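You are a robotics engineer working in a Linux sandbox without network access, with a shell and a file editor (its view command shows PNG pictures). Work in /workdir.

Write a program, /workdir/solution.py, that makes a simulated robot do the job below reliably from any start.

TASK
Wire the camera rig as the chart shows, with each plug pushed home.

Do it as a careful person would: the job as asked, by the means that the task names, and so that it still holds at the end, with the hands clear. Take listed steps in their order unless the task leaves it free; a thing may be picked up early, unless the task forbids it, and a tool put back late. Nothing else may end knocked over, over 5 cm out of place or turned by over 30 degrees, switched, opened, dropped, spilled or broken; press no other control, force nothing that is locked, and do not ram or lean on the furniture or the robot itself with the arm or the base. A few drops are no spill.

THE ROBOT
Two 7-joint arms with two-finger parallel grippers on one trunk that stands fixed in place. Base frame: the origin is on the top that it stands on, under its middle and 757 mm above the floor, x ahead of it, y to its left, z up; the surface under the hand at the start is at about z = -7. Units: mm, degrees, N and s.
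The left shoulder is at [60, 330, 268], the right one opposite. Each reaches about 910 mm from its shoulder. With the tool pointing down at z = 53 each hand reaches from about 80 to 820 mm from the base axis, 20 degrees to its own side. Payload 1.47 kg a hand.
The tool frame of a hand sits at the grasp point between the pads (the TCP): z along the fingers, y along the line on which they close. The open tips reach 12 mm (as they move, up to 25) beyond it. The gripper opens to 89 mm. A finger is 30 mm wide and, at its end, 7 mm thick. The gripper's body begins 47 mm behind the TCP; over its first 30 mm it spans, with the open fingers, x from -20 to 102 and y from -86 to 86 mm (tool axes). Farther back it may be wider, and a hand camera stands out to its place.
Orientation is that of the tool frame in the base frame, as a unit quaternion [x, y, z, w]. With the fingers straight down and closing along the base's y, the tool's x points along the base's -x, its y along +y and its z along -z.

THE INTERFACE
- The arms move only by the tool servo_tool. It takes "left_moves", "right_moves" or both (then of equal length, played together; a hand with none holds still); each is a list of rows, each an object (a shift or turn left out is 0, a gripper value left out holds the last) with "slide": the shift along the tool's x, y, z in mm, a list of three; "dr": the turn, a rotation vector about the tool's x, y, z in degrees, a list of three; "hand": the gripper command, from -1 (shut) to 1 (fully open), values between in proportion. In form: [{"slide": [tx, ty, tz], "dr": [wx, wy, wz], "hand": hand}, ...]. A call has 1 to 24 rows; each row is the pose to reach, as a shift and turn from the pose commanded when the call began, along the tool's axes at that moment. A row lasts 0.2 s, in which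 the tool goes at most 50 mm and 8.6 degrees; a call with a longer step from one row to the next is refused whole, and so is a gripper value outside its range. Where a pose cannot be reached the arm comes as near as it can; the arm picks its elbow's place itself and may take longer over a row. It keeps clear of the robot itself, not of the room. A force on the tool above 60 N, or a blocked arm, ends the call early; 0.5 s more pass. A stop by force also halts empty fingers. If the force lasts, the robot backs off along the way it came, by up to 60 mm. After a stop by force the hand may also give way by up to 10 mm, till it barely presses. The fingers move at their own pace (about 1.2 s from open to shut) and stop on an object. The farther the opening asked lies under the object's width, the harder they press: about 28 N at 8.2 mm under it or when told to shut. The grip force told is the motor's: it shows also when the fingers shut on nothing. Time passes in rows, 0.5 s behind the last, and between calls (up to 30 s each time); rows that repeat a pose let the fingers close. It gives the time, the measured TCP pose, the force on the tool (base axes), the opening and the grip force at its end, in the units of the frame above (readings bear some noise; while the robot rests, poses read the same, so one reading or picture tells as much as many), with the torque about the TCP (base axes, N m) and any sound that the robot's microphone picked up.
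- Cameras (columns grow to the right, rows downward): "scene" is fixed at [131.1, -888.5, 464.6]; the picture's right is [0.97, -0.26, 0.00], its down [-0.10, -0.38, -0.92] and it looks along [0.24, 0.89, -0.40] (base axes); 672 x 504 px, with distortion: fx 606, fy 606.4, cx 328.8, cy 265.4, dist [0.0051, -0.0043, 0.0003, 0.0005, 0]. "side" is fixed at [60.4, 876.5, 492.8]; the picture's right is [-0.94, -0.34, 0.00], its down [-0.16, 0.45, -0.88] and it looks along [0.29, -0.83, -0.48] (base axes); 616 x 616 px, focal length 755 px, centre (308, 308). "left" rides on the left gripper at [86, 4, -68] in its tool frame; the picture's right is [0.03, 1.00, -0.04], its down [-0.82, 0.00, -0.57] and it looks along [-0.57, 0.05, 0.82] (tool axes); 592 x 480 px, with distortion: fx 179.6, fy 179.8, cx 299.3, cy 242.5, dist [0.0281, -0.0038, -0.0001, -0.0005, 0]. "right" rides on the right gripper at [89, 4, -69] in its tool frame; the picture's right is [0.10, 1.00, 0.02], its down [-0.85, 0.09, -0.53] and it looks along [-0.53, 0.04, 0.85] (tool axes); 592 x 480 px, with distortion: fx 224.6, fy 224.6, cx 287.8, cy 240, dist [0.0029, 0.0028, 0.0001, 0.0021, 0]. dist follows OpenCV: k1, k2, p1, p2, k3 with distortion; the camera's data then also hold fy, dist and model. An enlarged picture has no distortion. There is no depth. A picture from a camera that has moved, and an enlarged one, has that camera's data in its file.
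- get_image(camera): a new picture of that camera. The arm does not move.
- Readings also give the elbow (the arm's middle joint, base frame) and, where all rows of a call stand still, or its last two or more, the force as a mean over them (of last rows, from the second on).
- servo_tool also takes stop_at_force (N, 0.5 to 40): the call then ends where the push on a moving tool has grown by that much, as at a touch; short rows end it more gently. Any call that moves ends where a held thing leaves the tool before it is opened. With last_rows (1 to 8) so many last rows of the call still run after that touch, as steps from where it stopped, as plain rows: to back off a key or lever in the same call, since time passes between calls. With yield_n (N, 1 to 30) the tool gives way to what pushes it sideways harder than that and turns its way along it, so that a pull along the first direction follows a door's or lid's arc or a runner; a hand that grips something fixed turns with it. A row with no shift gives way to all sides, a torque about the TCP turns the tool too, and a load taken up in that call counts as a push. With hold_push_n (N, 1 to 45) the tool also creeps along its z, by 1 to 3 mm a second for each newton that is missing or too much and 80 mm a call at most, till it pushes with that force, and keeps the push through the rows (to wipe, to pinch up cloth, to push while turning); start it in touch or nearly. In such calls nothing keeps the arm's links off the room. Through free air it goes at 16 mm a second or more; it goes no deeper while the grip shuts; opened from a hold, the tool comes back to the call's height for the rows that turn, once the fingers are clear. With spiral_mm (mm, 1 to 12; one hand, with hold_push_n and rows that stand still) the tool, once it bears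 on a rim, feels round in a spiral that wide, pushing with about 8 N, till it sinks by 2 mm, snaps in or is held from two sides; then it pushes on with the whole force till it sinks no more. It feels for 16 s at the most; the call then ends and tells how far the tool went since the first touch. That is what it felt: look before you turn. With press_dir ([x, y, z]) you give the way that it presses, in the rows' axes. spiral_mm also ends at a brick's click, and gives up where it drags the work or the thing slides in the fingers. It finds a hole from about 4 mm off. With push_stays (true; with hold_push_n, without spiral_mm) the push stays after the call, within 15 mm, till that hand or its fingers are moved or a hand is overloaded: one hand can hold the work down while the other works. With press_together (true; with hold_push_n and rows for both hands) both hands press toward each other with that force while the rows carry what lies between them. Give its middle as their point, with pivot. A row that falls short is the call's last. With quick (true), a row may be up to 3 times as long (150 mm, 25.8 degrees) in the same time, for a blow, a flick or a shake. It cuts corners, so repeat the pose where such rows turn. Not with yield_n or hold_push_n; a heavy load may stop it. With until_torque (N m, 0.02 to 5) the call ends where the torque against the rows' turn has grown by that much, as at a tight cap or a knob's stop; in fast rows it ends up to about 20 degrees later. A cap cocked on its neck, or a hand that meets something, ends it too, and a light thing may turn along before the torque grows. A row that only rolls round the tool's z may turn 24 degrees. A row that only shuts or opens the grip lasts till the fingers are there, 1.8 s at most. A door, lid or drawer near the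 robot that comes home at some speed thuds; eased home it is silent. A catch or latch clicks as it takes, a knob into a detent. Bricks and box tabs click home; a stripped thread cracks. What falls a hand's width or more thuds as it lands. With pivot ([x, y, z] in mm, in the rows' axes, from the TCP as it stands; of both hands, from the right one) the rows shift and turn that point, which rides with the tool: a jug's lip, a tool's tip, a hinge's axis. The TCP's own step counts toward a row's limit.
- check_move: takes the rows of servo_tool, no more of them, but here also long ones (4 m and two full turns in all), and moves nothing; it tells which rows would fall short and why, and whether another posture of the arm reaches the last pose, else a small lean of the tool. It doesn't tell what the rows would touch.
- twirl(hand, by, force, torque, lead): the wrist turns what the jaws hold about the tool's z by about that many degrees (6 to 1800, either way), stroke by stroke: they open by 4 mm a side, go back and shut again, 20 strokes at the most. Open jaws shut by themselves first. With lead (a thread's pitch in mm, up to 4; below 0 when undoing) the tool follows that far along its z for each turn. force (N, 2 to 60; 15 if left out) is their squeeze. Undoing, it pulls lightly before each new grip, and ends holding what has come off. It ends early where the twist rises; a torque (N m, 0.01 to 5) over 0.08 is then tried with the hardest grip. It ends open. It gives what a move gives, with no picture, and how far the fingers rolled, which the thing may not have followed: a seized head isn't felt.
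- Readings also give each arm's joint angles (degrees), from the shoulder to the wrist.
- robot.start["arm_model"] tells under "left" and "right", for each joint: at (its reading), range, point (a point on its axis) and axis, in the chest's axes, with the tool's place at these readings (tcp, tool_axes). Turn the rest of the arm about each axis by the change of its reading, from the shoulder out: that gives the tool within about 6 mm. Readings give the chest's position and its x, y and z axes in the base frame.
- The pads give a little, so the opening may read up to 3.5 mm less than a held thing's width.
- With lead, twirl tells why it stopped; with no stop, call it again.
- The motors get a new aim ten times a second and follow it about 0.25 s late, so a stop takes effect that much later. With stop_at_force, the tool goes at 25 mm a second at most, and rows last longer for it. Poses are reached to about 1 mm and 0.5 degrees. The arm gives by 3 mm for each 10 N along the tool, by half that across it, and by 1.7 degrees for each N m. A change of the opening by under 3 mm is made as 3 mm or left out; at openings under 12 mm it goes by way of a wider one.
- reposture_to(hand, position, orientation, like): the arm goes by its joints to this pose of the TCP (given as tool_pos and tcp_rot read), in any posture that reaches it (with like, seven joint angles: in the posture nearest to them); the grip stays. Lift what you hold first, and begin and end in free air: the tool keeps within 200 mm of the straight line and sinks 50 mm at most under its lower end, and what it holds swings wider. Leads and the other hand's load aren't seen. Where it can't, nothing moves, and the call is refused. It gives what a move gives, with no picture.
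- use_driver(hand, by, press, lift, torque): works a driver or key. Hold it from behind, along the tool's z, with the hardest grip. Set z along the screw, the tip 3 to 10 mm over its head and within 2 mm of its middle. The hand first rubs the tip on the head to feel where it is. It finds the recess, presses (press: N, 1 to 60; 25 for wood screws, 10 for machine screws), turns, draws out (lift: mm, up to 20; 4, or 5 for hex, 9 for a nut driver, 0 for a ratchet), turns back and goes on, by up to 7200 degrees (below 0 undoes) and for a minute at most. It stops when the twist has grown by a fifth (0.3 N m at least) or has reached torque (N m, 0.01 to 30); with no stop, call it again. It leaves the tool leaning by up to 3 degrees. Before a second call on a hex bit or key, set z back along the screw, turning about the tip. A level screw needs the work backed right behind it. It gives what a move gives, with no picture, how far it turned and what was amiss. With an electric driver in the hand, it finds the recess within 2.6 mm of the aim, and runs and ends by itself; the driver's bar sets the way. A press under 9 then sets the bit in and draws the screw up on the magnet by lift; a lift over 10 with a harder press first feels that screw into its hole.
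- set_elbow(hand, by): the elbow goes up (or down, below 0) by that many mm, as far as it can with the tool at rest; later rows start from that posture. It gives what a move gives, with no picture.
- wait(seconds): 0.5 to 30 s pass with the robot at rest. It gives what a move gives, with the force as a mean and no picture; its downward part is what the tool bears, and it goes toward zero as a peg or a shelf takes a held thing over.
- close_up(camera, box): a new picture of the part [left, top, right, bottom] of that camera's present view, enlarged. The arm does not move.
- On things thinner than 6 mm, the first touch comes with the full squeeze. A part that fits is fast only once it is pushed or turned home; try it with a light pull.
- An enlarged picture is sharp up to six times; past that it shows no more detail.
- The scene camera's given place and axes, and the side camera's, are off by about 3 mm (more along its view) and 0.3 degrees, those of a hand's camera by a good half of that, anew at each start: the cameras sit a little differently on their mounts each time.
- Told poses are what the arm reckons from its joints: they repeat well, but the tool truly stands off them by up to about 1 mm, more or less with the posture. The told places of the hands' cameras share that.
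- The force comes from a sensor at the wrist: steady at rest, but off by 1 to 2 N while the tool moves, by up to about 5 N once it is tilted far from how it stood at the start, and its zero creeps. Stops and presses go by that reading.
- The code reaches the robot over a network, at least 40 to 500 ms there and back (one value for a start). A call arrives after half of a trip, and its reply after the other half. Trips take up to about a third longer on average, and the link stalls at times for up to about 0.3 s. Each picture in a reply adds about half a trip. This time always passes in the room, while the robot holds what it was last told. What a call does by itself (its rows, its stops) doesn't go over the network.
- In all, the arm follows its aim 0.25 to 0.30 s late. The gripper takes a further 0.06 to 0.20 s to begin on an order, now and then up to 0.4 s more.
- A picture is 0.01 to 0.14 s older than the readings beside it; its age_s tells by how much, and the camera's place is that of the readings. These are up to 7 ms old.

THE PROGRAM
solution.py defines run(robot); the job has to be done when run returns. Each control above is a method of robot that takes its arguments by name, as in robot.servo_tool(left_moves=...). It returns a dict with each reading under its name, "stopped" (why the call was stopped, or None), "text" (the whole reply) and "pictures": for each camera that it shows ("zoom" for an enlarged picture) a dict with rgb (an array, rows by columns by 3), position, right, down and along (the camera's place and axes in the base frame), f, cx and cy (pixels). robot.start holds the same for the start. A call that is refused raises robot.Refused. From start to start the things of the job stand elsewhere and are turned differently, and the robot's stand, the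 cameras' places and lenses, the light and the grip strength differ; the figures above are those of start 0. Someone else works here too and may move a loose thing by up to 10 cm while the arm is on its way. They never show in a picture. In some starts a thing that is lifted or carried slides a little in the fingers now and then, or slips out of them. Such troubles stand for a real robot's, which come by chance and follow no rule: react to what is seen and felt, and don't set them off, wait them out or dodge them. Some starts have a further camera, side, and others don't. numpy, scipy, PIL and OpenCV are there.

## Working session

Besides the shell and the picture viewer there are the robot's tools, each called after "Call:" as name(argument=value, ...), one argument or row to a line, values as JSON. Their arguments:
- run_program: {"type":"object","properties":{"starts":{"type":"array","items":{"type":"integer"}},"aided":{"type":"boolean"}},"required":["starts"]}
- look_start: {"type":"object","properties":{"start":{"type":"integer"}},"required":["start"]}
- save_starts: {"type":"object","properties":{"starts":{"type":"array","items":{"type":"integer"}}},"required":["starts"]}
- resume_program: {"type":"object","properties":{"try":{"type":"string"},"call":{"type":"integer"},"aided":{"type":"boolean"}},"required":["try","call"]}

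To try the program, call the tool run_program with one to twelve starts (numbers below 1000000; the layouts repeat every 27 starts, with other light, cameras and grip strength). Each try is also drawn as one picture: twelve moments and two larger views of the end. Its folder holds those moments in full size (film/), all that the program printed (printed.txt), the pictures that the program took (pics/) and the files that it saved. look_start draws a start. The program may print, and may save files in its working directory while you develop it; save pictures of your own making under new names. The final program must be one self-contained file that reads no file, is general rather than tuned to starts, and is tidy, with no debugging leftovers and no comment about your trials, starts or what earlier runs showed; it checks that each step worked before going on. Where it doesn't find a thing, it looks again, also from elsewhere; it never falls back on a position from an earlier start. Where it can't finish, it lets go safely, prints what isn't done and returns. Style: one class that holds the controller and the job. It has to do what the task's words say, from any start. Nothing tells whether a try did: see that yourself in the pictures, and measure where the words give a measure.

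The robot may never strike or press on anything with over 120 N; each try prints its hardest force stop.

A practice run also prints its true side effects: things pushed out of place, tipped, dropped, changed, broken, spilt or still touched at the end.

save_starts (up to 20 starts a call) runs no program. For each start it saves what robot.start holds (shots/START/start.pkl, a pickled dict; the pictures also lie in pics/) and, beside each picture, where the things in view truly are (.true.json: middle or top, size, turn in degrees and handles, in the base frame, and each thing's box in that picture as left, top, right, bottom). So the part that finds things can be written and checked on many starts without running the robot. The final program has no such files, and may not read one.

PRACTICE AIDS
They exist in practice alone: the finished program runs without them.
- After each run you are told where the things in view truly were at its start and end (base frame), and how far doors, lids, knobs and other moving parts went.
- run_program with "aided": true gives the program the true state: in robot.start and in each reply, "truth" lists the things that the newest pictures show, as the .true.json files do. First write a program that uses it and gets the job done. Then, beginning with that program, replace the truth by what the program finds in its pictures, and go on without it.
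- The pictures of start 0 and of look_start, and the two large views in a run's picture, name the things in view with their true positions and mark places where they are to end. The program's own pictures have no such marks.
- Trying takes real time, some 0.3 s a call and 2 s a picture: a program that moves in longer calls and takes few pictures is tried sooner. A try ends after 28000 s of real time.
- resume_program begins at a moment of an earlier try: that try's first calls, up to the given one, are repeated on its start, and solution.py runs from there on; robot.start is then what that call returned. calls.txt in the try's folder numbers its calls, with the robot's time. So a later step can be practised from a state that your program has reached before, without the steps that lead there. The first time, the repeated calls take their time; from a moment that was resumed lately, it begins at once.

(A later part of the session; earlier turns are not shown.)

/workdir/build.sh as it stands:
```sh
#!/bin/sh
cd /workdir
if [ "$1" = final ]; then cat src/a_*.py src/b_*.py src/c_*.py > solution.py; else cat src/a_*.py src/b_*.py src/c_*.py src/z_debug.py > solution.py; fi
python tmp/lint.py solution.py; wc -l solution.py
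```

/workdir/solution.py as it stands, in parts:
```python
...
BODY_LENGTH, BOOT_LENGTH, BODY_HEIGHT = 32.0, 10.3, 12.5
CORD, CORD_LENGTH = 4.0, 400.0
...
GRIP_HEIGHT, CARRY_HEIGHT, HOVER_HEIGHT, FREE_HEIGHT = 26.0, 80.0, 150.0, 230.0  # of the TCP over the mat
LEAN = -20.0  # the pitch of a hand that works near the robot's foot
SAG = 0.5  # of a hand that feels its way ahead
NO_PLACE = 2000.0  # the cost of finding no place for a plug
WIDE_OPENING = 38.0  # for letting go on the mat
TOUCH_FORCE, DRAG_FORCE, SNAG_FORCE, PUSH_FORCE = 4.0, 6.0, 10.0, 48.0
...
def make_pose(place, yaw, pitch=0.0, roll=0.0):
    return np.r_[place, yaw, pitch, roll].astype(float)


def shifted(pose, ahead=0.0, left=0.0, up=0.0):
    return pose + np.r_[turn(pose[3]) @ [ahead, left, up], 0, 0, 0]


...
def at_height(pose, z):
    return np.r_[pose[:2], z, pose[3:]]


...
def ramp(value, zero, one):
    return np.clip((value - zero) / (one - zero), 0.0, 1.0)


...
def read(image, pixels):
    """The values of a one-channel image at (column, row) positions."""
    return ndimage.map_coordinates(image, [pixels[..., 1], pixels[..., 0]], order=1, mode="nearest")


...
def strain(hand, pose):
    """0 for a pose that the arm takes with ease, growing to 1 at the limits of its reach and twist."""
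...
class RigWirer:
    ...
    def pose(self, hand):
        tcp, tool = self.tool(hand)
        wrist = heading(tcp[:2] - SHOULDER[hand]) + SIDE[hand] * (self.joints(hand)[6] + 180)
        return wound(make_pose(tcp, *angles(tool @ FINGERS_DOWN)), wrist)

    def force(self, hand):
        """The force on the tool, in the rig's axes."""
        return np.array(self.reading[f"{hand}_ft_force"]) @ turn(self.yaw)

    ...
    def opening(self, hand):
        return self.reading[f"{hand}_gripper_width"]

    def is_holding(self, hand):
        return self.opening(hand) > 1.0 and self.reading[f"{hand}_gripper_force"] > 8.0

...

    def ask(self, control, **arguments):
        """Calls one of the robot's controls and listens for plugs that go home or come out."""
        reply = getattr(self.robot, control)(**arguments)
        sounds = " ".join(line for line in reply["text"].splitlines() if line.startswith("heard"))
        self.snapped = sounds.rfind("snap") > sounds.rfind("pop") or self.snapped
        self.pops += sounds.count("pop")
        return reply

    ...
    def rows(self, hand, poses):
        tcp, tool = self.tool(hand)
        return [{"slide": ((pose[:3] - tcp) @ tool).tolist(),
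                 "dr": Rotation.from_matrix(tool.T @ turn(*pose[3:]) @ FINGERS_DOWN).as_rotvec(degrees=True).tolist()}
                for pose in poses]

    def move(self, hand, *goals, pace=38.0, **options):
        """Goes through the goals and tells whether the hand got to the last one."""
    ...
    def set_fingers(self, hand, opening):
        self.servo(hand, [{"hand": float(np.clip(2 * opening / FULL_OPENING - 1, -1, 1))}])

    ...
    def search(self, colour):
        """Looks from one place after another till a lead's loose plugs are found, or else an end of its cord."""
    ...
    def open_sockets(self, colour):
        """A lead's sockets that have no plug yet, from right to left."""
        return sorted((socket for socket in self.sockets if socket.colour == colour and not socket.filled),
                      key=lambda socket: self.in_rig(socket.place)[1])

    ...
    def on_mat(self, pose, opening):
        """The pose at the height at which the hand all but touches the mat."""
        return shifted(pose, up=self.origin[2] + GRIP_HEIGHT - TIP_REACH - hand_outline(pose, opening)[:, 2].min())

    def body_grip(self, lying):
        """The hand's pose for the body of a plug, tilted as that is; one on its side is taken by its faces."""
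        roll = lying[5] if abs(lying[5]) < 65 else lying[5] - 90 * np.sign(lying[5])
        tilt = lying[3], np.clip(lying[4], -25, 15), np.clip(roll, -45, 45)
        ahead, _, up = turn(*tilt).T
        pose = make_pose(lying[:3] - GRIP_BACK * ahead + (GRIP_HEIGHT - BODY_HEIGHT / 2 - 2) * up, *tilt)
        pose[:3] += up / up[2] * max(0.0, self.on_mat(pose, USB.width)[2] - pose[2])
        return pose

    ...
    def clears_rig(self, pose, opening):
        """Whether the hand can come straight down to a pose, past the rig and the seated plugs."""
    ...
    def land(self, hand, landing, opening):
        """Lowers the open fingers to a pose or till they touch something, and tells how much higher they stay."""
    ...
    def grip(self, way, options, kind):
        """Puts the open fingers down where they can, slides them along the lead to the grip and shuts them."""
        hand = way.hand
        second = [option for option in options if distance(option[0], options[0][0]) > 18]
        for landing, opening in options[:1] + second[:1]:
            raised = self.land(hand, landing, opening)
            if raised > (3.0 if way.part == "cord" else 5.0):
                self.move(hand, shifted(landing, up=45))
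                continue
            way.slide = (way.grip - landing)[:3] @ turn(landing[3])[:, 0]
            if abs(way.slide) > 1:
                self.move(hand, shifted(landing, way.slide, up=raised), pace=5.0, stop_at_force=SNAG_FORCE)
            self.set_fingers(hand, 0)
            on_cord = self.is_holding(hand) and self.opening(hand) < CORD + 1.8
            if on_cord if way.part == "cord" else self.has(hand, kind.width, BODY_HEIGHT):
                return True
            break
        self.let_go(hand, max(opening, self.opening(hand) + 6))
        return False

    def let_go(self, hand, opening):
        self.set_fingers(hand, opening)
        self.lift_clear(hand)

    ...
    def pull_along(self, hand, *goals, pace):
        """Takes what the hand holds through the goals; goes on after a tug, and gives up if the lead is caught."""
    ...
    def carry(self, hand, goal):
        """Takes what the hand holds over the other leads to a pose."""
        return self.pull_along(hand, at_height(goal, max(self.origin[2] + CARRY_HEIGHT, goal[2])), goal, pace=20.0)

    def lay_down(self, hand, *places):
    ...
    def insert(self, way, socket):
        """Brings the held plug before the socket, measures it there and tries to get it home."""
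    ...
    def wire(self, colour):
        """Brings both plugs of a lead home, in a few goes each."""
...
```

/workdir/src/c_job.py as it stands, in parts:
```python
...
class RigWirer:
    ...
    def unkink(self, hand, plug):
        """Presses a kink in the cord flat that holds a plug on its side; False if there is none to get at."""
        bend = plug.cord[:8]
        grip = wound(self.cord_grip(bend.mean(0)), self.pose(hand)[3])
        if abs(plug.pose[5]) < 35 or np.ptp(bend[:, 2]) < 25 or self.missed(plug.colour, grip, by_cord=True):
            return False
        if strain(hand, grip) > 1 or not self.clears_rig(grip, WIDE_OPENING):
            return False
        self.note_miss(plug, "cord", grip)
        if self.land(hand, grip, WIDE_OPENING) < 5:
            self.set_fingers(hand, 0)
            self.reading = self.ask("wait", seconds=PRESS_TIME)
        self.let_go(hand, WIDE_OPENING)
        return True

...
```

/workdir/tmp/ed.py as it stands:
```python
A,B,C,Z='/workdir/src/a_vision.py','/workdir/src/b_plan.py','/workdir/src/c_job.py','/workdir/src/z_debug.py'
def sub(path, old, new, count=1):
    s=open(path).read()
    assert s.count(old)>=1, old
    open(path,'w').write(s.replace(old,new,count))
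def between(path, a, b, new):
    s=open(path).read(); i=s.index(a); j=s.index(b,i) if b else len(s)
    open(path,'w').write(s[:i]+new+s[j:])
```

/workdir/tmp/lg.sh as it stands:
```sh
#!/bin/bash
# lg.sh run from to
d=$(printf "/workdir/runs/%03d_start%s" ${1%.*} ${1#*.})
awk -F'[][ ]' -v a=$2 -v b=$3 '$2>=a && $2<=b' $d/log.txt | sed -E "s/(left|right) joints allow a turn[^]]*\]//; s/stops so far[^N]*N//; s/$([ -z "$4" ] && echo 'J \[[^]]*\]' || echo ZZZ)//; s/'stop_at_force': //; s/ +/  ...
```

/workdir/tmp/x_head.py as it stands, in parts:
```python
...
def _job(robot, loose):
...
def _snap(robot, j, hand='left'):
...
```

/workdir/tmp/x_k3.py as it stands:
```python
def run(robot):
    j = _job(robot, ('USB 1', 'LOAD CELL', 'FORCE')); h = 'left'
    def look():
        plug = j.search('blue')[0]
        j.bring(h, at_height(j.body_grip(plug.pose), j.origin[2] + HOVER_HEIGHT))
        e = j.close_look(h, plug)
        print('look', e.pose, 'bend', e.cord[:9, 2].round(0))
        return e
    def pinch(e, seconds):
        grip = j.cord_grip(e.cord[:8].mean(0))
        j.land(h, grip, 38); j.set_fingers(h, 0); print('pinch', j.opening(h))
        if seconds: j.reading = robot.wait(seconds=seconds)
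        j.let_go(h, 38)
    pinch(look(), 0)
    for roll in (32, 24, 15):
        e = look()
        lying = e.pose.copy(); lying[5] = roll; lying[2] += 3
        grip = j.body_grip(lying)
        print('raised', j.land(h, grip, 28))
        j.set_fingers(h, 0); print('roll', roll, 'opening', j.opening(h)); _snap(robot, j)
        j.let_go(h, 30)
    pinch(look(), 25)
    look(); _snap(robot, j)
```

Call:
resume_program(
  try="052_start828980",
  call=857,
)

```text
start 828980: the program ran to its end; ended at 2364 s after 308 calls; force stops 0; side effects: none; picture: runs/062_start828980/film.png
truly, at the start (base frame, mm): red lead middle [250.0, 195.0, -6.0]; red plug middle [383.0, 239.0, -2.0], turned -90.0 degrees; red plug middle [382.0, 150.0, -2.0], turned -90.0 degrees; blue lead middle [185.0, 432.0, -6.0]; blue plug middle [269.0, 418.0, -2.0], turned -160.0 degrees; blue plug middle [259.0, 287.0, -2.0], turned -151.0 degrees; black lead middle [222.0, 155.0, -5.0]; black plug middle [340.0, 180.0, -2.0], turned -113.0 degrees; black plug middle [344.0, 111.0, -2.0], turned -78.0 degrees; green lead middle [271.0, -128.0, -6.0]; green plug middle [368.0, -147.0, -2.0], turned -63.0 degrees; green plug middle [410.0, -65.0, -2.0], turned -77.0 degrees; white lead middle [293.0, 44.0, -6.0]; white plug middle [391.0, -29.0, -2.0], turned -101.0 degrees; white plug middle [435.0, 90.0, -2.0], turned -82.0 degrees; yellow lead middle [243.0, -281.0, -6.0]
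truly, at the end (base frame, mm): red lead middle [362.0, 343.0, 5.0]; red plug middle [460.0, 486.0, 25.0], turned -86.0 degrees; red plug middle [479.0, 207.0, 25.0], turned -86.0 degrees; blue lead middle [368.0, 277.0, 6.0]; blue plug middle [456.0, 390.0, 24.0], turned -85.0 degrees; blue plug middle [471.0, 162.0, 24.0], turned -86.0 degrees; black lead middle [354.0, 200.0, 5.0]; black plug middle [463.0, 296.0, 25.0], turned -86.0 degrees; black plug middle [474.0, 118.0, 25.0], turned -87.0 degrees; green lead middle [368.0, -23.0, 6.0]; green plug middle [491.0, -103.0, 25.0], turned -86.0 degrees; green plug middle [479.0, 74.0, 25.0], turned -86.0 degrees; white lead middle [379.0, -89.0, 7.0]; white plug middle [496.0, -198.0, 25.0], turned -87.0 degrees; white plug middle [480.0, 30.0, 25.0], turned -86.0 degrees; yellow lead middle [394.0, -163.0, 9.0]
open: []
```

Call:
resume_program(
  try="052_start828980",
  call=1313,
)

```text
start 828980: the program ran to its end; ended at 2664 s after 38 calls; force stops 2, the hardest at 104 N; side effects: none; picture: runs/063_start828980/film.png
truly, at the start (base frame, mm): red lead middle [250.0, 195.0, -6.0]; red plug middle [383.0, 239.0, -2.0], turned -90.0 degrees; red plug middle [382.0, 150.0, -2.0], turned -90.0 degrees; blue lead middle [185.0, 432.0, -6.0]; blue plug middle [269.0, 418.0, -2.0], turned -160.0 degrees; blue plug middle [259.0, 287.0, -2.0], turned -151.0 degrees; black lead middle [222.0, 155.0, -5.0]; black plug middle [340.0, 180.0, -2.0], turned -113.0 degrees; black plug middle [344.0, 111.0, -2.0], turned -78.0 degrees; green lead middle [271.0, -128.0, -6.0]; green plug middle [368.0, -147.0, -2.0], turned -63.0 degrees; green plug middle [410.0, -65.0, -2.0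], turned -77.0 degrees; white lead middle [293.0, 44.0, -6.0]; white plug middle [391.0, -29.0, -2.0], turned -101.0 degrees; white plug middle [435.0, 90.0, -2.0], turned -82.0 degrees; yellow lead middle [243.0, -281.0, -6.0]
truly, at the end (base frame, mm): red lead middle [362.0, 343.0, 5.0]; red plug middle [460.0, 486.0, 25.0], turned -86.0 degrees; red plug middle [479.0, 207.0, 25.0], turned -86.0 degrees; blue lead middle [362.0, 279.0, 5.0]; blue plug middle [456.0, 390.0, 25.0], turned -86.0 degrees; blue plug middle [472.0, 162.0, 25.0], turned -86.0 degrees; black lead middle [354.0, 201.0, 5.0]; black plug middle [463.0, 296.0, 25.0], turned -86.0 degrees; black plug middle [474.0, 118.0, 25.0], turned -87.0 degrees; green lead middle [368.0, -23.0, 6.0]; green plug middle [491.0, -103.0, 25.0], turned -86.0 degrees; green plug middle [479.0, 74.0, 25.0], turned -86.0 degrees; white lead middle [379.0, -89.0, 7.0]; white plug middle [496.0, -198.0, 25.0], turned -87.0 degrees; white plug middle [480.0, 30.0, 25.0], turned -86.0 degrees; yellow lead middle [394.0, -163.0, 9.0]
open: []
```

```bash
cd /workdir && cp tmp/final_050.py solution.py; for r in 61 62 63; do echo == $r; tmp/lg.sh $r.828980 0 400 | grep -E 'close_look \{|unkink|< grip|< fetch|look_in_hand \{|insert' | cut -c1-140 | head -24; done
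```

```text
== 61
[9 785] < close_look {colour=blue pose=[385.9 238.7 5.9 56.9 10.9 69.6]}
[16 833] < unkink True
[16 833] < fetch None
[23 839] < close_look {colour=blue pose=[385.1 245.7 4.9 44.3 -7.2 78.1]}
[30 888] < unkink True
[30 888] < fetch None
[37 894] < close_look {colour=blue pose=[392.6 244. 4.7 5.4 -18.7 66.5]}
[44 944] < unkink True
[44 944] < fetch None
[60 969] < grip True
[60 969] < fetch {hand=left grip=[307.2 283.6 18.1 332. 0. 0. ] part=cord direct=False roll=0.00 back_out=0 behind=126.30 drag=True cost=13.
[71 1000] < close_look {colour=blue pose=[342.1 354.4 -0.6 -19.8 0. 92.2]}
[71 1000] < unkink False
[76 1010] < grip True
[76 1010] < fetch {hand=left grip=[333.4 356.7 19.7 -19.8 0. 2.2] part=body direct=False roll=-50.00 back_out=0 behind=0 drag=False cost=0.9
[90 1044] < close_look {colour=blue pose=[405.9 139.2 -0.6 -19. 0. 91.8]}
[98 1095] < unkink True
[98 1095] < fetch None
[108 1105] < close_look {colour=blue pose=[403.2 133.8 -0.6 -29.8 0. 90.9]}
[108 1105] < unkink False
[114 1116] < grip True
[114 1116] < fetch {hand=left grip=[395.2 138. 19.4 -29.8 0. 0.9] part=body direct=False roll=-50.00 back_out=27.00 behind=0 drag=False cost
[129 1145] < close_look {colour=blue pose=[404.8 138.7 -0.6 -32.9 0. 92.4]}
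[129 1145] < unkink False
== 62
[14 1724] < close_look {colour=blue pose=[275.9 275.7 -0.6 0.9 0. 58.8]}
[14 1724] < unkink False
[21 1744] < grip False
[21 1744] < fetch None
[43 1790] < grip False
[43 1790] < fetch None
[59 1822] < close_look {colour=blue pose=[273.5 263. -0.6 -7.4 0. 56.8]}
[59 1822] < unkink False
[66 1841] < grip False
[66 1841] < fetch None
[124 1918] < grip True
[124 1918] < fetch {hand=left grip=[349.4 403.4 18.1 -30. 0. 0. ] part=cord direct=False roll=0.00 back_out=0 behind=46.30 drag=True cost=15
[149 1971] < grip True
[149 1971] < fetch {hand=right grip=[230.3 307.4 18.1 -89.5 0. 0. ] part=cord direct=False roll=0.00 back_out=0 behind=76.30 drag=True cost=
[177 2033] < close_look {colour=blue pose=[265.9 327.3 -0.6 -23.3 0. 57.6]}
[177 2033] < unkink False
[184 2050] < grip False
[184 2050] < fetch None
[203 2090] < grip True
[203 2090] < fetch {hand=left grip=[241.7 413.9 18.1 270.9 0. 0. ] part=cord direct=False roll=0.00 back_out=0 behind=106.30 drag=True cost=
[219 2129] < close_look {colour=blue pose=[250.4 384.1 2.1 -15.5 0.2 59.1]}
[219 2129] < unkink False
[226 2146] < grip False
[226 2146] < fetch None
== 63
[15 2608] < close_look {colour=blue pose=[287.3 246.6 -0.6 28.2 0. 24.7]}
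[15 2608] < unkink False
[20 2617] < grip True
[20 2617] < fetch {hand=left grip=[284.6 232.5 23.5 28.2 0. 24.7] part=body direct=True roll=0.00 back_out=0 behind=0 drag=False cost=0.27 s
[22 2626] < look_in_hand {tip=[ 34.9 0.2 -27.6] pitch=-3.51}
[33 2655] < insert True
```

```bash
cd /workdir && tmp/lg.sh 63.828980 0 60 J | cut -c1-230; grep -n -i "stop\|N\b" runs/063_start828980/log.txt | grep -v "stop_at_force" | cut -c1-400
```

```text
[0 0] > wire [blue]
[1 2587] . l 22 [334.4 234.7 333.9] F [0.6 0.1 -0.9] w 38.0 0.1 J [-14 -7 19 108 -164 -82 47]
[2 2589] . l 6 [368.4 154.0 369.8] F [0.3 1.2 -1.0] w 38.0 0.1 J [24 13 3 80 -175 -95 33] left hand out of reach approached as far as the arm can: row 6 (row 6: joint 5 6 at its end (1 is at the sho
[3 2593] . l 6 {6.0} [343.9 87.6 369.9] F [0.4 0.8 -1.2] w 38.0 0.3 J [32 16 6 75 -175 -95 44]
[4 2594] . l 2 [353.3 108.1 369.9] F [1.2 0.5 -1.4] w 38.0 0.0 J [30 15 5 77 -175 -95 39] left hand out of reach approached as far as the arm can: row 1 (row 1: joint 5 6 at its end (1 is at the sho
[5 2596] . l 2 {6.0} [344.0 87.5 369.8] F [0.2 0.6 -0.7] w 38.0 0.1 J [32 16 6 75 -175 -95 43]
[6 2596] . l 2 [361.4 130.4 369.9] F [0.1 0.6 -1.8] w 38.0 0.1 J [27 14 4 78 -176 -95 35] left hand out of reach approached as far as the arm can: row 2 (row 2: joint 5 6 at its end (1 is at the sho
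[7 2599] . l 4 {6.0} [344.2 86.4 369.8] F [0.6 1.0 -1.0] w 38.0 0.0 J [33 16 6 75 -176 -95 43]
[9 2599] < search [{colour=blue pose=[287.3 246.3 -0.6 27.2 0. 0. ] score=1.25}]
[9 2599] > plug_in [{colour=blue pose=[287.3 246.3 -0.6 27.2 0. 0. ] score=1.25} {name=USB 1 colour=blue place=[490.9 164.5 23.5] filled=False}]
[10 2601] . l 8 [318.8 147.9 280.3] F [0.8 0.9 -1.4] w 38.0 0.0 J [29 1 2 108 -176 -74 44] left hand out of reach approached as far as the arm can: row 4 (row 4: joint 5 at its end (1 is at the should
[11 2604] . l 6 {6.0} [345.2 86.2 280.2] F [0.1 0.8 -1.2] w 38.0 0.0 J [51 12 -16 94 -172 -77 46]
[12 2607] . l 6 [279.1 243.3 143.1] F [-0.1 0.3 -1.0] w 38.0 0.2 J [134 19 -124 143 -159 -50 22]
[14 2608] . l 3 [315.8 171.4 142.5] F [0.0 0.9 -0.4] w 38.0 0.0 J [108 21 -89 130 -153 -53 29]
[15 2608] fit close_look [-1.3 -0. 0.1 0. 0. 24.7] 0.81 true None
[15 2608] < close_look {colour=blue pose=[287.3 246.6 -0.6 28.2 0. 24.7]}
[15 2608] < unkink False
[15 2608] landing 171 [-0. 1.3 0. ] 6.5
[17 2610] . l 1 [315.9 171.5 142.4] F [-0.3 0.8 -0.7] w 24.9 0.1 J [108 21 -90 130 -153 -53 29]
[18 2612] . l 8 [288.9 225.9 46.0] F [0.5 1.3 -1.7] w 24.9 0.1 J [86 47 -65 127 -149 -56 27]
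[19 2615] . l 10 {4.0} [284.1 232.9 25.1] F [0.6 0.7 -0.6] w 24.9 0.0 J [84 47 -62 129 -147 -53 25] stopped in row 10 FORCE
[20 2617] . l 1 [284.1 232.9 25.2] F [0.0 1.0 1.9] w 18.8 28.8 J [84 47 -62 129 -147 -53 25]
[20 2617] < grip True
[20 2617] < fetch {hand=left grip=[284.6 232.5 23.5 28.2 0. 24.7] part=body direct=True roll=0.00 back_out=0 behind=0 drag=False cost=0.27 slide=0.00 middle=[ 9.2 -0. -27.9]}
[21 2626] . l 12 {10.0} [401.2 158.7 41.1] F [0.1 0.7 -1.6] w 18.8 28.2 J [64 37 -51 116 -140 -46 -7]
[21 2626] < carry True
[22 2626] fit look_in_hand [-0.3 0.2 2. 0.1 -3.5 -0.8] 0.74 true None
[22 2626] < look_in_hand {tip=[ 34.9 0.2 -27.6] pitch=-3.51}
[23 2630] . l 7 {10.0} [450.5 161.1 51.9] F [0.1 0.9 -1.7] w 18.8 27.6 J [57 42 -50 105 -139 -52 -8]
[24 2632] . l 11 {4.0} [455.4 162.0 51.6] F [-1.0 0.6 -1.1] w 18.8 27.9 J [56 43 -50 104 -139 -53 -8] stopped in row 8 FORCE
[25 2649] . l 3 {'hold_push_n': 6.0 'spiral_mm': 4} [458.1 159.4 52.9] F [-7.5 0.7 6.2] w 18.8 27.6 J [57 47 -51 98 -141 -58 -3] went: [1.9 -2.4 1.2]
[26 2650] . l 1 [457.4 161.3 52.1] F [-7.2 2.7 -0.9] w 18.8 28.2 J [56 44 -50 102 -139 -54 -8]
[27 2651] . l 1 [458.5 161.2 52.1] F [-12.3 3.0 0.3] w 18.8 28.2 J [55 44 -49 102 -139 -54 -8]
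[28 2651] . l 1 [459.3 161.3 51.9] F [-17.1 2.0 1.2] w 18.8 28.3 J [56 44 -49 102 -139 -54 -8]
[29 2652] . l 1 [459.7 161.3 51.8] F [-19.5 1.3 0.2] w 18.8 27.4 J [56 44 -49 103 -139 -53 -8]
[30 2653] . l 1 [463.6 161.6 51.6] F [-16.9 1.1 -2.4] w 18.8 27.7 J [56 44 -49 102 -139 -53 -8] heard: snap
[31 2654] . l 1 [463.5 161.6 51.4] F [-10.1 0.4 -2.5] w 18.8 28.3 J [56 44 -49 102 -139 -53 -8]
[32 2654] . l 1 [463.5 161.3 51.4] F [-6.9 1.1 -1.4] w 18.8 27.7 J [56 44 -50 102 -139 -53 -7]
[33 2655] . l 1 [463.5 161.7 51.4] F [-3.6 -0.5 -1.0] w 18.8 28.0 J [56 44 -49 103 -139 -53 -8]
[33 2655] < push True
[33 2655] < insert True
[34 2656] . l 1 [464.8 162.5 51.3] F [0.3 0.6 -1.6] w 28.1 0.0 J [55 44 -49 102 -139 -53 -8]
[35 2664] . l 15 {np.float64(6.0)} [463.6 162.0 223.1] F [0.1 0.8 -1.5] w 28.1 0.1 J [62 33 -60 90 -150 -74 1]
3:[2 2589]    . l 6  [368.4, 154.0, 369.8] F [0.3, 1.2, -1.0] w 38.0 0.1 J [24, 13, 3, 80, -175, -95, 33] left hand out of reach, approached as far as the arm can: row 6 (row 6: joint 5, 6 at its end (1 is at the sho
5:[4 2594]    . l 2  [353.3, 108.1, 369.9] F [1.2, 0.5, -1.4] w 38.0 0.0 J [30, 15, 5, 77, -175, -95, 39] left hand out of reach, approached as far as the arm can: row 1 (row 1: joint 5, 6 at its end (1 is at the sho
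7:[6 2596]    . l 2  [361.4, 130.4, 369.9] F [0.1, 0.6, -1.8] w 38.0 0.1 J [27, 14, 4, 78, -176, -95, 35] left hand out of reach, approached as far as the arm can: row 2 (row 2: joint 5, 6 at its end (1 is at the sho
10:[9 2599] > plug_in [{colour=blue pose=[287.3 246.3 -0.6 27.2 0. 0. ] score=1.25}, {name=USB 1 colour=blue place=[490.9 164.5 23.5] filled=False}]
11:[10 2601]    . l 8  [318.8, 147.9, 280.3] F [0.8, 0.9, -1.4] w 38.0 0.0 J [29, 1, 2, 108, -176, -74, 44] left hand out of reach, approached as far as the arm can: row 4 (row 4: joint 5 at its end (1 is at the should
31:[25 2649]    . l 3 {'hold_push_n': 6.0, 'spiral_mm': 4} [458.1, 159.4, 52.9] F [-7.5, 0.7, 6.2] w 18.8 27.6 J [57, 47, -51, 98, -141, -58, -3] the left tool went since the first touch: [1.9, -2.4, 1.2]
```

View /workdir/runs/063_start828980/film.png

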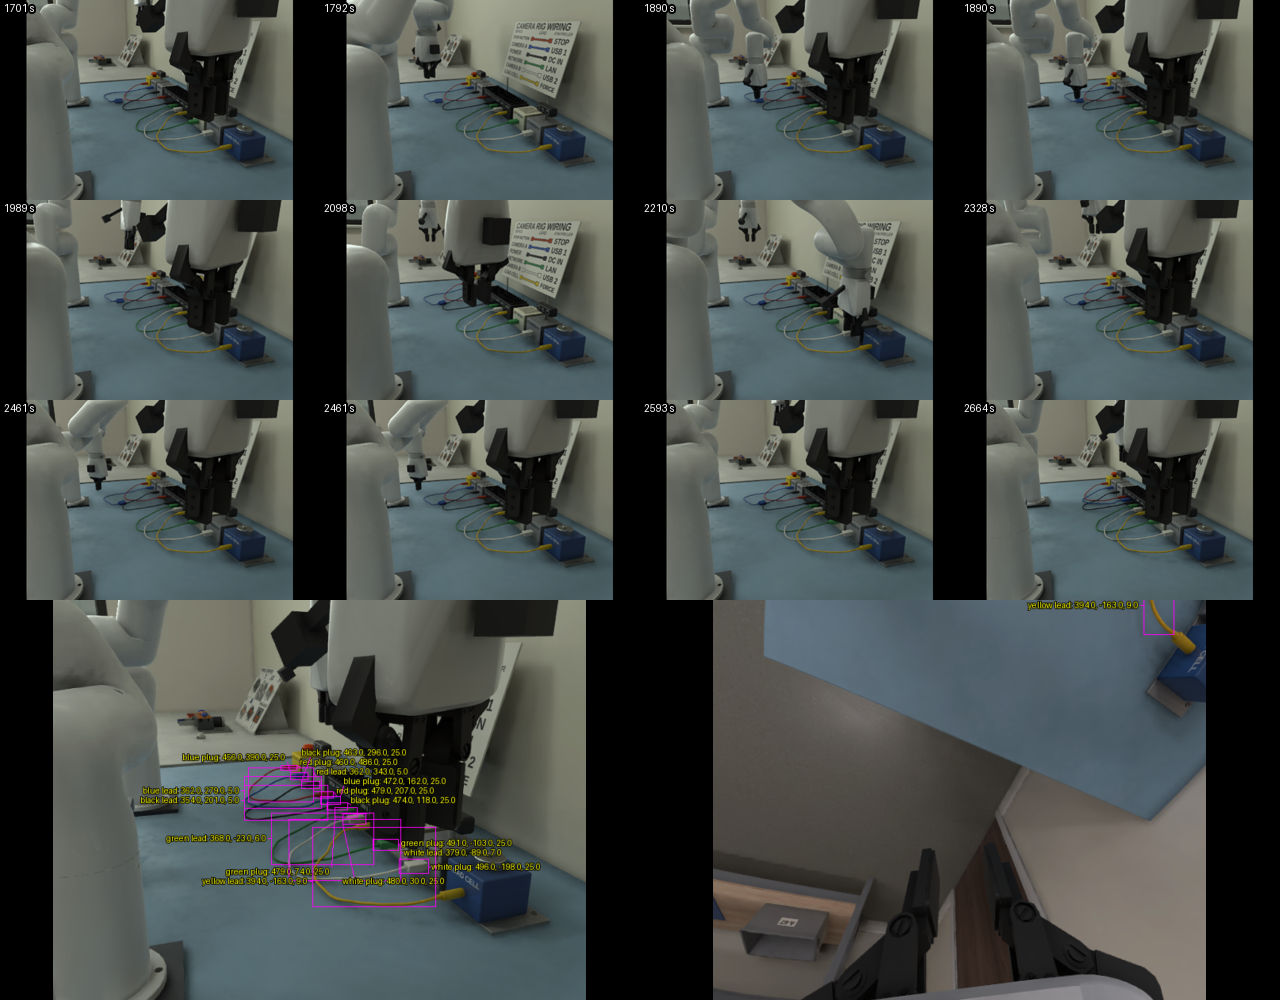

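```bash
cd /workdir && python - <<'E'
import glob,re,numpy as np
a,b=[[l.split() for l in open(f'runs/{r}_start828980/calls.txt')] for r in ('052','063')]
dt=lambda L,i: float(L[i][1])-float(L[i-1][1])
print('calls whose duration differs by >2 s:',[(a[i][0],a[i][3],round(dt(a,i),1),round(dt(b,i),1)) for i in range(1,1313) if abs(dt(a,i)-dt(b,i))>2][:8])
flip=set(); n=0; rows=[]
for f in sorted(glob.glob('runs/0[3-5]*/log.txt')):
    L=open(f).read().split('\n')
    for i,l in enumerate(L):
        m=re.search(r'J \[([^\]]*)\]',l)
        if m and abs(int(m.group(1).split(',')[4]))>150: flip.add(f.split('/')[1])
        if '< fetch {' in l and 'part=cord' in l and 'drag=False' in l:
            g=np.array([float(x) for x in re.search(r'grip=\[([^\]]*)\]',l).group(1).split()]); bo=float(re.search(r'back_out=(\S+)',l).group(1)); n+=1
            m=re.search(r'\. [lr] \d+ \{[^}]*\} \[([^\]]*)\]',L[i+1])
            went=-(np.array([float(x) for x in m.group(1).split(',')])[:2]-g[:2])@[np.cos(np.radians(g[3])),np.sin(np.radians(g[3]))] if m else 0
            nxt=next((re.search(r'colour=(\w+) pose=\[([^\]]*)\]',x) for x in L[i:] if '< close_look {' in x),None)
            if bo: rows.append((f.split('/')[1],bo,round(went),nxt and (nxt.group(1),nxt.group(2).split()[2:])))
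print('flipped wrist in',sorted(flip)); print(n,'cord carries'); [print(r) for r in rows]
E
cat > tmp/x_k5.py <<'E'
def run(robot):
    j = _job(robot, ('USB 1', 'LOAD CELL', 'FORCE')); h = 'left'
    a = at_height(j.pose(h), j.origin[2] + CARRY_HEIGHT); b = a.copy(); b[:2] = 364, 199.6
    for t in (0, 0.4, 0.7, 1.0):
        j.move(h, a + t * (b - a), pace=20.0, stop_at_force=10); print(t, j.force(h)); _snap(robot, j)
    j.move(h, at_height(b, 30.5), pace=20.0, stop_at_force=10); print(j.force(h)); _snap(robot, j)
E
./build.sh >/dev/null && cat tmp/x_head.py tmp/x_k5.py >> solution.py
```

```text
calls whose duration differs by >2 s: [('857', 'servo_tool', 3.2, -0.1), ('984', 'reposture_to', 0.8, 4.2), ('1012', 'servo_tool', 3.1, 0.7), ('1022', 'servo_tool', 6.9, 0.8), ('1040', 'servo_tool', 3.1, 0.7), ('1063', 'reposture_to', 4.0, 1.9), ('1133', 'servo_tool', 8.6, 2.5), ('1297', 'reposture_to', 7.3, 0.1)]
flipped wrist in ['057_start828980', '058_start828980', '059_start828980']
88 cord carries
('030_start186', 63.0, 62, ('blue', ['-1.6', '-15.7', '0.', '0.']))
('030_start186', 37.0, 37, ('blue', ['-1.6', '14.5', '0.', '0.']))
('030_start400', 67.3, 32, ('blue', ['8.1', '11.3', '-12.5', '0.']))
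('030_start401', 65.0, 61, ('green', ['-0.5', '38.3', '-8.9', '0.']))
('030_start404', 67.3, 22, ('blue', ['-2.2', '11.5', '0.', '0.']))
('030_start405', 81.2, 23, ('red', ['-0.8', '-27.', '0.', '0.']))
('030_start406', 55.0, 53, ('blue', ['9.', '-0.1', '-12.8', '0.']))
('030_start408', 37.0, 38, ('white', ['6.1', '-9.4', '-4.2', '0.']))
('032_start412', 82.3, 69, ('white', ['0.3', '16.8', '0.', '0.']))
('032_start413', 72.8, 74, ('black', ['-0.1', '12.3', '0.', '0.']))
('032_start413', 67.3, 68, ('blue', ['0.3', '-10.7', '-4.9', '0.']))
('032_start414', 72.3, 71, ('white', ['7.9', '55.3', '-10.9', '-9.4']))
('032_start414', 61.2, 60, ('red', ['3.', '-42.2', '0.', '0.']))
('032_start416', 63.0, 57, ('white', ['4.9', '37.5', '0.', '0.']))
('032_start417', 63.2, 63, ('red', ['-1.4', '-48.1', '0.', '0.']))
('032_start420', 65.0, 64, ('green', ['3.1', '-2.2', '-4.4', '0.']))
('032_start420', 39.0, 38, ('white', ['3.4', '6.3', '0.', '0.']))
('032_start421', 51.0, 51, ('blue', ['2.6', '11.', '0.', '0.']))
('045_start5054', 72.3, 72, ('white', ['2.', '-46.4', '-4.9', '0.']))
('045_start5054', 59.2, 59, ('red', ['-0.1', '-46.8', '0.', '0.']))
('045_start5054', 43.5, 43, ('yellow', ['2.8', '48.', '-3.1', '0.']))
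('045_start5100', 67.3, 67, ('blue', ['-2.1', '-9.3', '0.', '0.']))
('045_start5166', 72.3, 71, ('white', ['10.9', '65.7', '-5.9', '-29.1']))
('045_start5166', 61.2, 61, ('red', ['3.9', '-51.9', '0.', '0.']))
('045_start5183', 45.0, 46, ('white', ['-2.4', '35.3', '0.', '0.']))
('045_start5183', 67.3, 23, ('blue', ['-3.7', '-19.6', '-6.4', '0.']))
('045_start5183', 41.0, 31, ('blue', ['-3.7', '-19.6', '-6.4', '0.']))
('049_start422', 57.0, 45, ('white', ['-2.1', '36.3', '0.', '0.']))
('049_start5151', 63.0, 35, ('blue', ['-0.7', '-27.9', '-8.6', '0.']))
('049_start5166', 72.3, 71, ('white', ['7.5', '57.4', '-6.4', '-8.2']))
('049_start5166', 59.2, 59, ('red', ['3.6', '-48.9', '0.', '0.']))
('051_start15725', 57.0, 48, ('white', ['4.1', '44.1', '0.', '0.']))
('051_start472086', 31.0, 30, ('blue', ['4.7', '34.6', '0.', '0.']))
('051_start564990', 65.0, 63, ('green', ['5.4', '-4.5', '-4.1', '0.']))
('051_start575459', 67.8, 67, ('black', ['-0.1', '17.8', '0.', '0.']))
('051_start575459', 72.3, 72, ('blue', ['-0.1', '7.2', '0.', '0.']))
('051_start677041', 49.0, 48, ('blue', ['3.', '12.4', '0.', '0.']))
('051_start830313', 72.3, 71, ('white', ['9.', '53.', '-9.6', '0.']))
```

Call:
resume_program(
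  try="052_start828980",
  call=364,
)

```text
start 828980: the program ran to its end; ended at 760 s after 19 calls; force stops 0; side effects: rig blue lead is still touched; picture: runs/064_start828980/film.png
truly, at the start (base frame, mm): red lead middle [250.0, 195.0, -6.0]; red plug middle [383.0, 239.0, -2.0], turned -90.0 degrees; red plug middle [382.0, 150.0, -2.0], turned -90.0 degrees; blue lead middle [185.0, 432.0, -6.0]; blue plug middle [269.0, 418.0, -2.0], turned -160.0 degrees; blue plug middle [259.0, 287.0, -2.0], turned -151.0 degrees; black lead middle [222.0, 155.0, -5.0]; black plug middle [340.0, 180.0, -2.0], turned -113.0 degrees; black plug middle [344.0, 111.0, -2.0], turned -78.0 degrees; green lead middle [271.0, -128.0, -6.0]; green plug middle [368.0, -147.0, -2.0], turned -63.0 degrees; green plug middle [410.0, -65.0, -2.0], turned -77.0 degrees; white lead middle [293.0, 44.0, -6.0]; white plug middle [391.0, -29.0, -2.0], turned -101.0 degrees; white plug middle [435.0, 90.0, -2.0], turned -82.0 degrees; yellow lead middle [243.0, -281.0, -6.0]
truly, at the end (base frame, mm): red lead middle [364.0, 344.0, 3.0]; red plug middle [460.0, 486.0, 25.0], turned -86.0 degrees; red plug middle [479.0, 207.0, 25.0], turned -87.0 degrees; blue lead middle [324.0, 304.0, 3.0]; blue plug middle [456.0, 390.0, 25.0], turned -86.0 degrees; blue plug middle [383.0, 232.0, 6.0], turned 20.0 degrees; black lead middle [364.0, 184.0, 4.0]; black plug middle [463.0, 295.0, 25.0], turned -85.0 degrees; black plug middle [474.0, 118.0, 25.0], turned -86.0 degrees; green lead middle [368.0, -23.0, 6.0]; green plug middle [491.0, -103.0, 25.0], turned -86.0 degrees; green plug middle [479.0, 74.0, 25.0], turned -86.0 degrees; white lead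 middle [379.0, -89.0, 7.0]; white plug middle [496.0, -198.0, 25.0], turned -87.0 degrees; white plug middle [480.0, 30.0, 25.0], turned -86.0 degrees; yellow lead middle [243.0, -281.0, -6.0]
0 [0.2 0.6 0. ]
0.4 [ 0.4  1.3 -0.2]
0.7 [0.4 1.  0.3]
1.0 [0.6 1.2 0.5]
[0.2 0.4 1.2]
```

```bash
cd /workdir && cp tmp/final_050.py solution.py; cp runs/064*/probe.png tmp/a.png
```

```text
(no output)
```

View /workdir/tmp/a.png

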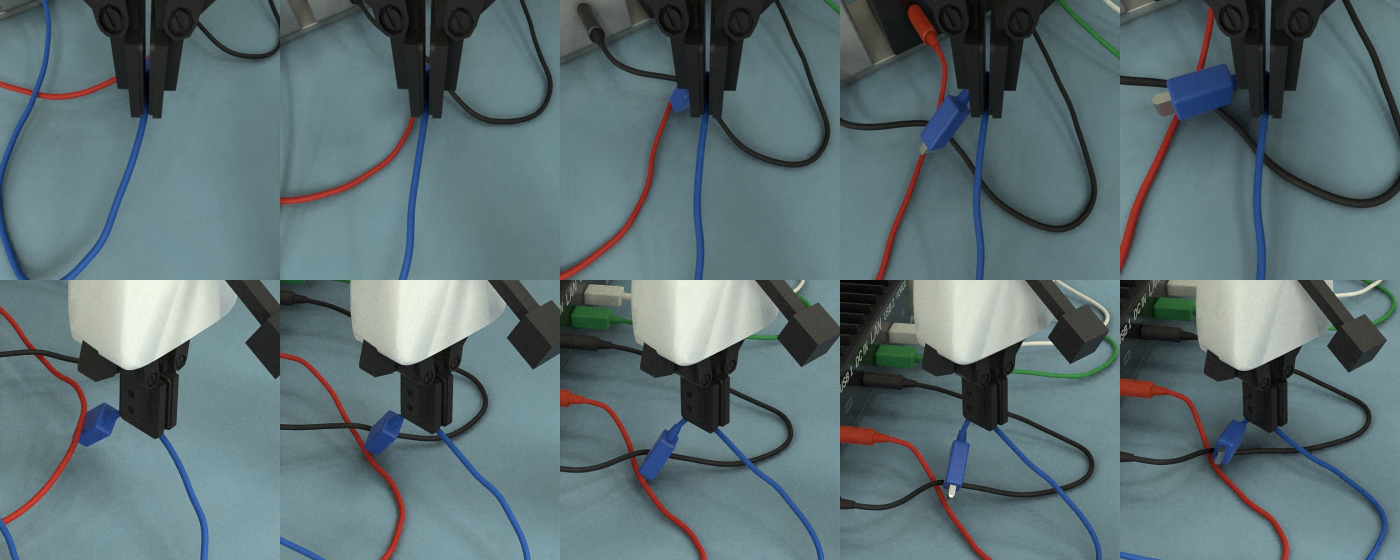

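```bash
cd /workdir && python - <<'E'
import sys; sys.path.insert(0,'tmp')
from ed import *
if 'DROOP' not in open(A).read():
    sub(A,'SAG = 0.5  # of a hand that feels its way ahead\n','SAG = 0.5  # of a hand that feels its way ahead\nDROOP = 40.0  # of a plug that is carried by its cord\n')
    sub(C,'''        return self.pull_along(hand, at_height(goal, max(self.origin[2] + CARRY_HEIGHT, goal[2])), goal, pace=20.0)
''','''        high = self.origin[2] + CARRY_HEIGHT + DROOP * self.has_cord(hand)
        return self.pull_along(hand, at_height(goal, max(high, goal[2])), goal, pace=20.0)
''')
    sub(C,'''            on_cord = self.is_holding(hand) and self.opening(hand) < CORD + 1.8
            if on_cord if way.part''','''            if self.has_cord(hand) if way.part''')
    sub(C,'''    def ask(self, control''','''    def has_cord(self, hand):
        return self.is_holding(hand) and self.opening(hand) < CORD + 1.8

    def ask(self, control''')
    sub(C,'''        roll = lying[5] if abs(lying[5]) < 65 else lying[5] - 90 * np.sign(lying[5])
        steepest = 33 + 12 * ramp(lying[2] - self.origin[2] - BODY_HEIGHT / 2, 2, 5)
''','''        steepest = 33 + 12 * ramp(self.lift_of(lying), 3, 5)
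        roll = lying[5] if abs(lying[5]) < steepest + 18 else lying[5] - 90 * np.sign(lying[5])
''')
    sub(C,'''    def body_grip(self, lying):''','''    def lift_of(self, lying):
        """How much higher a plug is than one that lies flat on the mat."""
        return lying[2] - self.origin[2] - BODY_HEIGHT / 2

    def body_grip(self, lying):''')
    sub(C,'''        if strain(hand, grip) > 1 or not self.clears_rig(grip, WIDE_OPENING):
''','''        if self.lift_of(plug.pose) > 4.5 or strain(hand, grip) > 1 or not self.clears_rig(grip, WIDE_OPENING):
''')
E
grep -h -o 'J \[[^]]*\]' runs/058*/log.txt | awk -F'[][,]' '{printf "%d/%d ", $6,$7}' | cut -c1-700; echo
cat > tmp/x_k6.py <<'E'
def run(robot):
    j = _job(robot, ('USB 1', 'LOAD CELL', 'FORCE') if robot.start['time'] < 1000 else ('USB 1',))
    j.wire('blue')
    print('open:', [s.name for s in j.open_sockets('blue')])
E
./build.sh && cat tmp/x_head.py tmp/x_k6.py >> solution.py
```

```text
13/73 6/91 4/95 0/48 -2/53 -2/53 -101/18 -102/27 -111/28 -111/28 -108/30 -130/-34 -130/-33 -130/-33 -129/-61 -175/-88 -175/-88 -172/-88 -175/-94 -175/-94 -176/-94 -176/-94 -176/-54 -176/-51 -176/-51 -162/-38 -158/-35 -158/-35 -158/-35 -174/-64 -174/-95 -174/-95 -174/-95 -174/-95 -174/-95 -175/-95 -176/-55 -166/-58 -166/-58 -159/-72 -158/-67 -158/-67 -158/-67 -165/-84 -175/-95 -175/-95 -175/-95 -175/-95 -174/-95 -175/-95 -175/-95 -175/-95 -175/-95 -175/-95 -175/-95 -175/-95 -166/-66 -118/-95 -119/-95 -120/-95 -120/-94 -119/-95 -119/-95 -119/-95 -119/-94 -119/-94 -119/-94 -119/-94 -118/-95 -118/-95 -168/-73 -166/-76 -176/-74 -175/-72 -30/65 -30/65 -37/54 -38/52 -38/52 -36/55 -36/55 -26/78 -17/

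1740 solution.py
```

Call:
resume_program(
  try="052_start828980",
  call=352,
)

```text
start 828980: the program ran to its end; ended at 839 s after 48 calls; force stops 0; side effects: none; picture: runs/065_start828980/film.png
truly, at the start (base frame, mm): red lead middle [250.0, 195.0, -6.0]; red plug middle [383.0, 239.0, -2.0], turned -90.0 degrees; red plug middle [382.0, 150.0, -2.0], turned -90.0 degrees; blue lead middle [185.0, 432.0, -6.0]; blue plug middle [269.0, 418.0, -2.0], turned -160.0 degrees; blue plug middle [259.0, 287.0, -2.0], turned -151.0 degrees; black lead middle [222.0, 155.0, -5.0]; black plug middle [340.0, 180.0, -2.0], turned -113.0 degrees; black plug middle [344.0, 111.0, -2.0], turned -78.0 degrees; green lead middle [271.0, -128.0, -6.0]; green plug middle [368.0, -147.0, -2.0], turned -63.0 degrees; green plug middle [410.0, -65.0, -2.0], turned -77.0 degrees; white lead middle [293.0, 44.0, -6.0]; white plug middle [391.0, -29.0, -2.0], turned -101.0 degrees; white plug middle [435.0, 90.0, -2.0], turned -82.0 degrees; yellow lead middle [243.0, -281.0, -6.0]
truly, at the end (base frame, mm): red lead middle [361.0, 341.0, 6.0]; red plug middle [460.0, 486.0, 25.0], turned -86.0 degrees; red plug middle [479.0, 207.0, 25.0], turned -87.0 degrees; blue lead middle [355.0, 272.0, 6.0]; blue plug middle [456.0, 390.0, 25.0], turned -86.0 degrees; blue plug middle [471.0, 162.0, 24.0], turned -86.0 degrees; black lead middle [354.0, 200.0, 6.0]; black plug middle [463.0, 296.0, 25.0], turned -86.0 degrees; black plug middle [474.0, 118.0, 25.0], turned -86.0 degrees; green lead middle [368.0, -23.0, 6.0]; green plug middle [491.0, -103.0, 25.0], turned -86.0 degrees; green plug middle [479.0, 74.0, 25.0], turned -86.0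 degrees; white lead middle [379.0, -89.0, 7.0]; white plug middle [496.0, -198.0, 25.0], turned -87.0 degrees; white plug middle [480.0, 30.0, 25.0], turned -86.0 degrees; yellow lead middle [243.0, -281.0, -6.0]
open: []
```

Call:
resume_program(
  try="052_start828980",
  call=369,
)

```text
start 828980: the program ran to its end; ended at 1098 s after 128 calls; force stops 0; side effects: none; picture: runs/066_start828980/film.png
truly, at the start (base frame, mm): red lead middle [250.0, 195.0, -6.0]; red plug middle [383.0, 239.0, -2.0], turned -90.0 degrees; red plug middle [382.0, 150.0, -2.0], turned -90.0 degrees; blue lead middle [185.0, 432.0, -6.0]; blue plug middle [269.0, 418.0, -2.0], turned -160.0 degrees; blue plug middle [259.0, 287.0, -2.0], turned -151.0 degrees; black lead middle [222.0, 155.0, -5.0]; black plug middle [340.0, 180.0, -2.0], turned -113.0 degrees; black plug middle [344.0, 111.0, -2.0], turned -78.0 degrees; green lead middle [271.0, -128.0, -6.0]; green plug middle [368.0, -147.0, -2.0], turned -63.0 degrees; green plug middle [410.0, -65.0, -2.0], turned -77.0 degrees; white lead middle [293.0, 44.0, -6.0]; white plug middle [391.0, -29.0, -2.0], turned -101.0 degrees; white plug middle [435.0, 90.0, -2.0], turned -82.0 degrees; yellow lead middle [243.0, -281.0, -6.0]
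truly, at the end (base frame, mm): red lead middle [361.0, 343.0, 5.0]; red plug middle [460.0, 486.0, 25.0], turned -86.0 degrees; red plug middle [479.0, 207.0, 25.0], turned -87.0 degrees; blue lead middle [330.0, 291.0, 2.0]; blue plug middle [456.0, 390.0, 25.0], turned -86.0 degrees; blue plug middle [408.0, 140.0, 1.0], turned -141.0 degrees; black lead middle [354.0, 201.0, 4.0]; black plug middle [463.0, 296.0, 25.0], turned -86.0 degrees; black plug middle [474.0, 118.0, 24.0], turned -87.0 degrees; green lead middle [368.0, -23.0, 6.0]; green plug middle [491.0, -103.0, 25.0], turned -86.0 degrees; green plug middle [479.0, 74.0, 25.0], turned -86.0 degrees; white lead middle [379.0, -89.0, 7.0]; white plug middle [496.0, -198.0, 25.0], turned -87.0 degrees; white plug middle [480.0, 30.0, 25.0], turned -86.0 degrees; yellow lead middle [243.0, -281.0, -6.0]
open: ['USB 1']
```

```bash
cd /workdir && cp tmp/final_050.py solution.py; for r in 65 66; do echo == $r; tmp/lg.sh $r.828980 0 400 | grep -E 'close_look \{|unkink True|< grip False|< fetch \{|insert' | cut -c1-130 | head -16; done
```

```text
== 65
[12 743] < fetch {hand=left grip=[285.7 350.7 18.1 327.8 0. 0. ] part=cord direct=False roll=0.00 back_out=67.30 behind=56.30 drag
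[27 785] < close_look {colour=blue pose=[404.6 337. -2.3 14. -5.3 0. ]}
[32 792] < fetch {hand=left grip=[397.9 335.3 20.4 14. -5.3 0. ] part=body direct=True roll=0.00 back_out=0 behind=0 drag=False co
[43 830] < insert True
== 66
[9 785] < close_look {colour=blue pose=[386.9 239.3 3.6 56.9 11.5 68.6]}
[16 833] < unkink True
[23 839] < close_look {colour=blue pose=[386. 244.2 3.8 43.9 -3.1 76.9]}
[30 889] < unkink True
[37 894] < close_look {colour=blue pose=[394. 243.9 4. -1.1 -14. 63.5]}
[42 903] < fetch {hand=left grip=[390.5 254.3 26.5 -1.1 -14. -26.5] part=body direct=False roll=-50.00 back_out=0 behind=0 drag=Fa
[56 932] < close_look {colour=blue pose=[415.1 150.7 -0.6 -14.5 0. 91.8]}
[64 983] < unkink True
[74 993] < close_look {colour=blue pose=[414.1 145.7 -0.6 -24.2 0. 91.4]}
[79 1001] < fetch {hand=left grip=[405.7 149. 19.5 -24.2 0. 1.4] part=body direct=False roll=-50.00 back_out=0 behind=0 drag=False
[94 1032] < close_look {colour=blue pose=[406. 136. -0.6 -32.7 0. 91.8]}
[100 1042] < fetch {hand=left grip=[398.1 140.3 19.6 -32.7 0. 1.8] part=body direct=False roll=-50.00 back_out=27.00 behind=0 drag
[115 1071] < close_look {colour=blue pose=[404.5 134.1 -0.6 -31.7 0. 95.1]}
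[120 1079] < fetch {hand=left grip=[395.9 137.2 20.4 -31.7 0. 5.1] part=body direct=False roll=-50.00 back_out=27.00 behind=0 drag
```

```bash
cd /workdir && python - <<'E'
import sys; sys.path.insert(0,'tmp')
from ed import *
if 'self.lift_of(plug.pose) > 4.5' in open(C).read(): sub(C,'self.lift_of(plug.pose) > 4.5','self.lift_of(plug.pose) > 3')
s=open('tmp/x_k3.py').read()
s=s[:s.index('    pinch(look(), 0)')]+'''    for roll in (-50, -50, -50):
        e = look()
        if abs(e.pose[5]) < 40: return
        grip = j.body_grip(e.pose)
        j.land(h, grip, 24); j.set_fingers(h, 0); print('opening', j.opening(h))
        place = j.on_mat(make_pose([385, 170, 0], 0, 0, roll), WIDE_OPENING)
        j.carry(h, shifted(place, up=12)); j.move(h, shifted(place, up=1.5), pace=4.0, stop_at_force=10)
        j.reading = robot.wait(seconds=30); _snap(robot, j)
        j.let_go(h, 38)
    look(); _snap(robot, j)
'''
open('tmp/x_k7.py','w').write(s)
E
./build.sh >/dev/null && cat tmp/x_head.py tmp/x_k7.py >> solution.py; tail -1 runs/066*/calls.txt
```

```text
497 1098.0 s servo_tool
```

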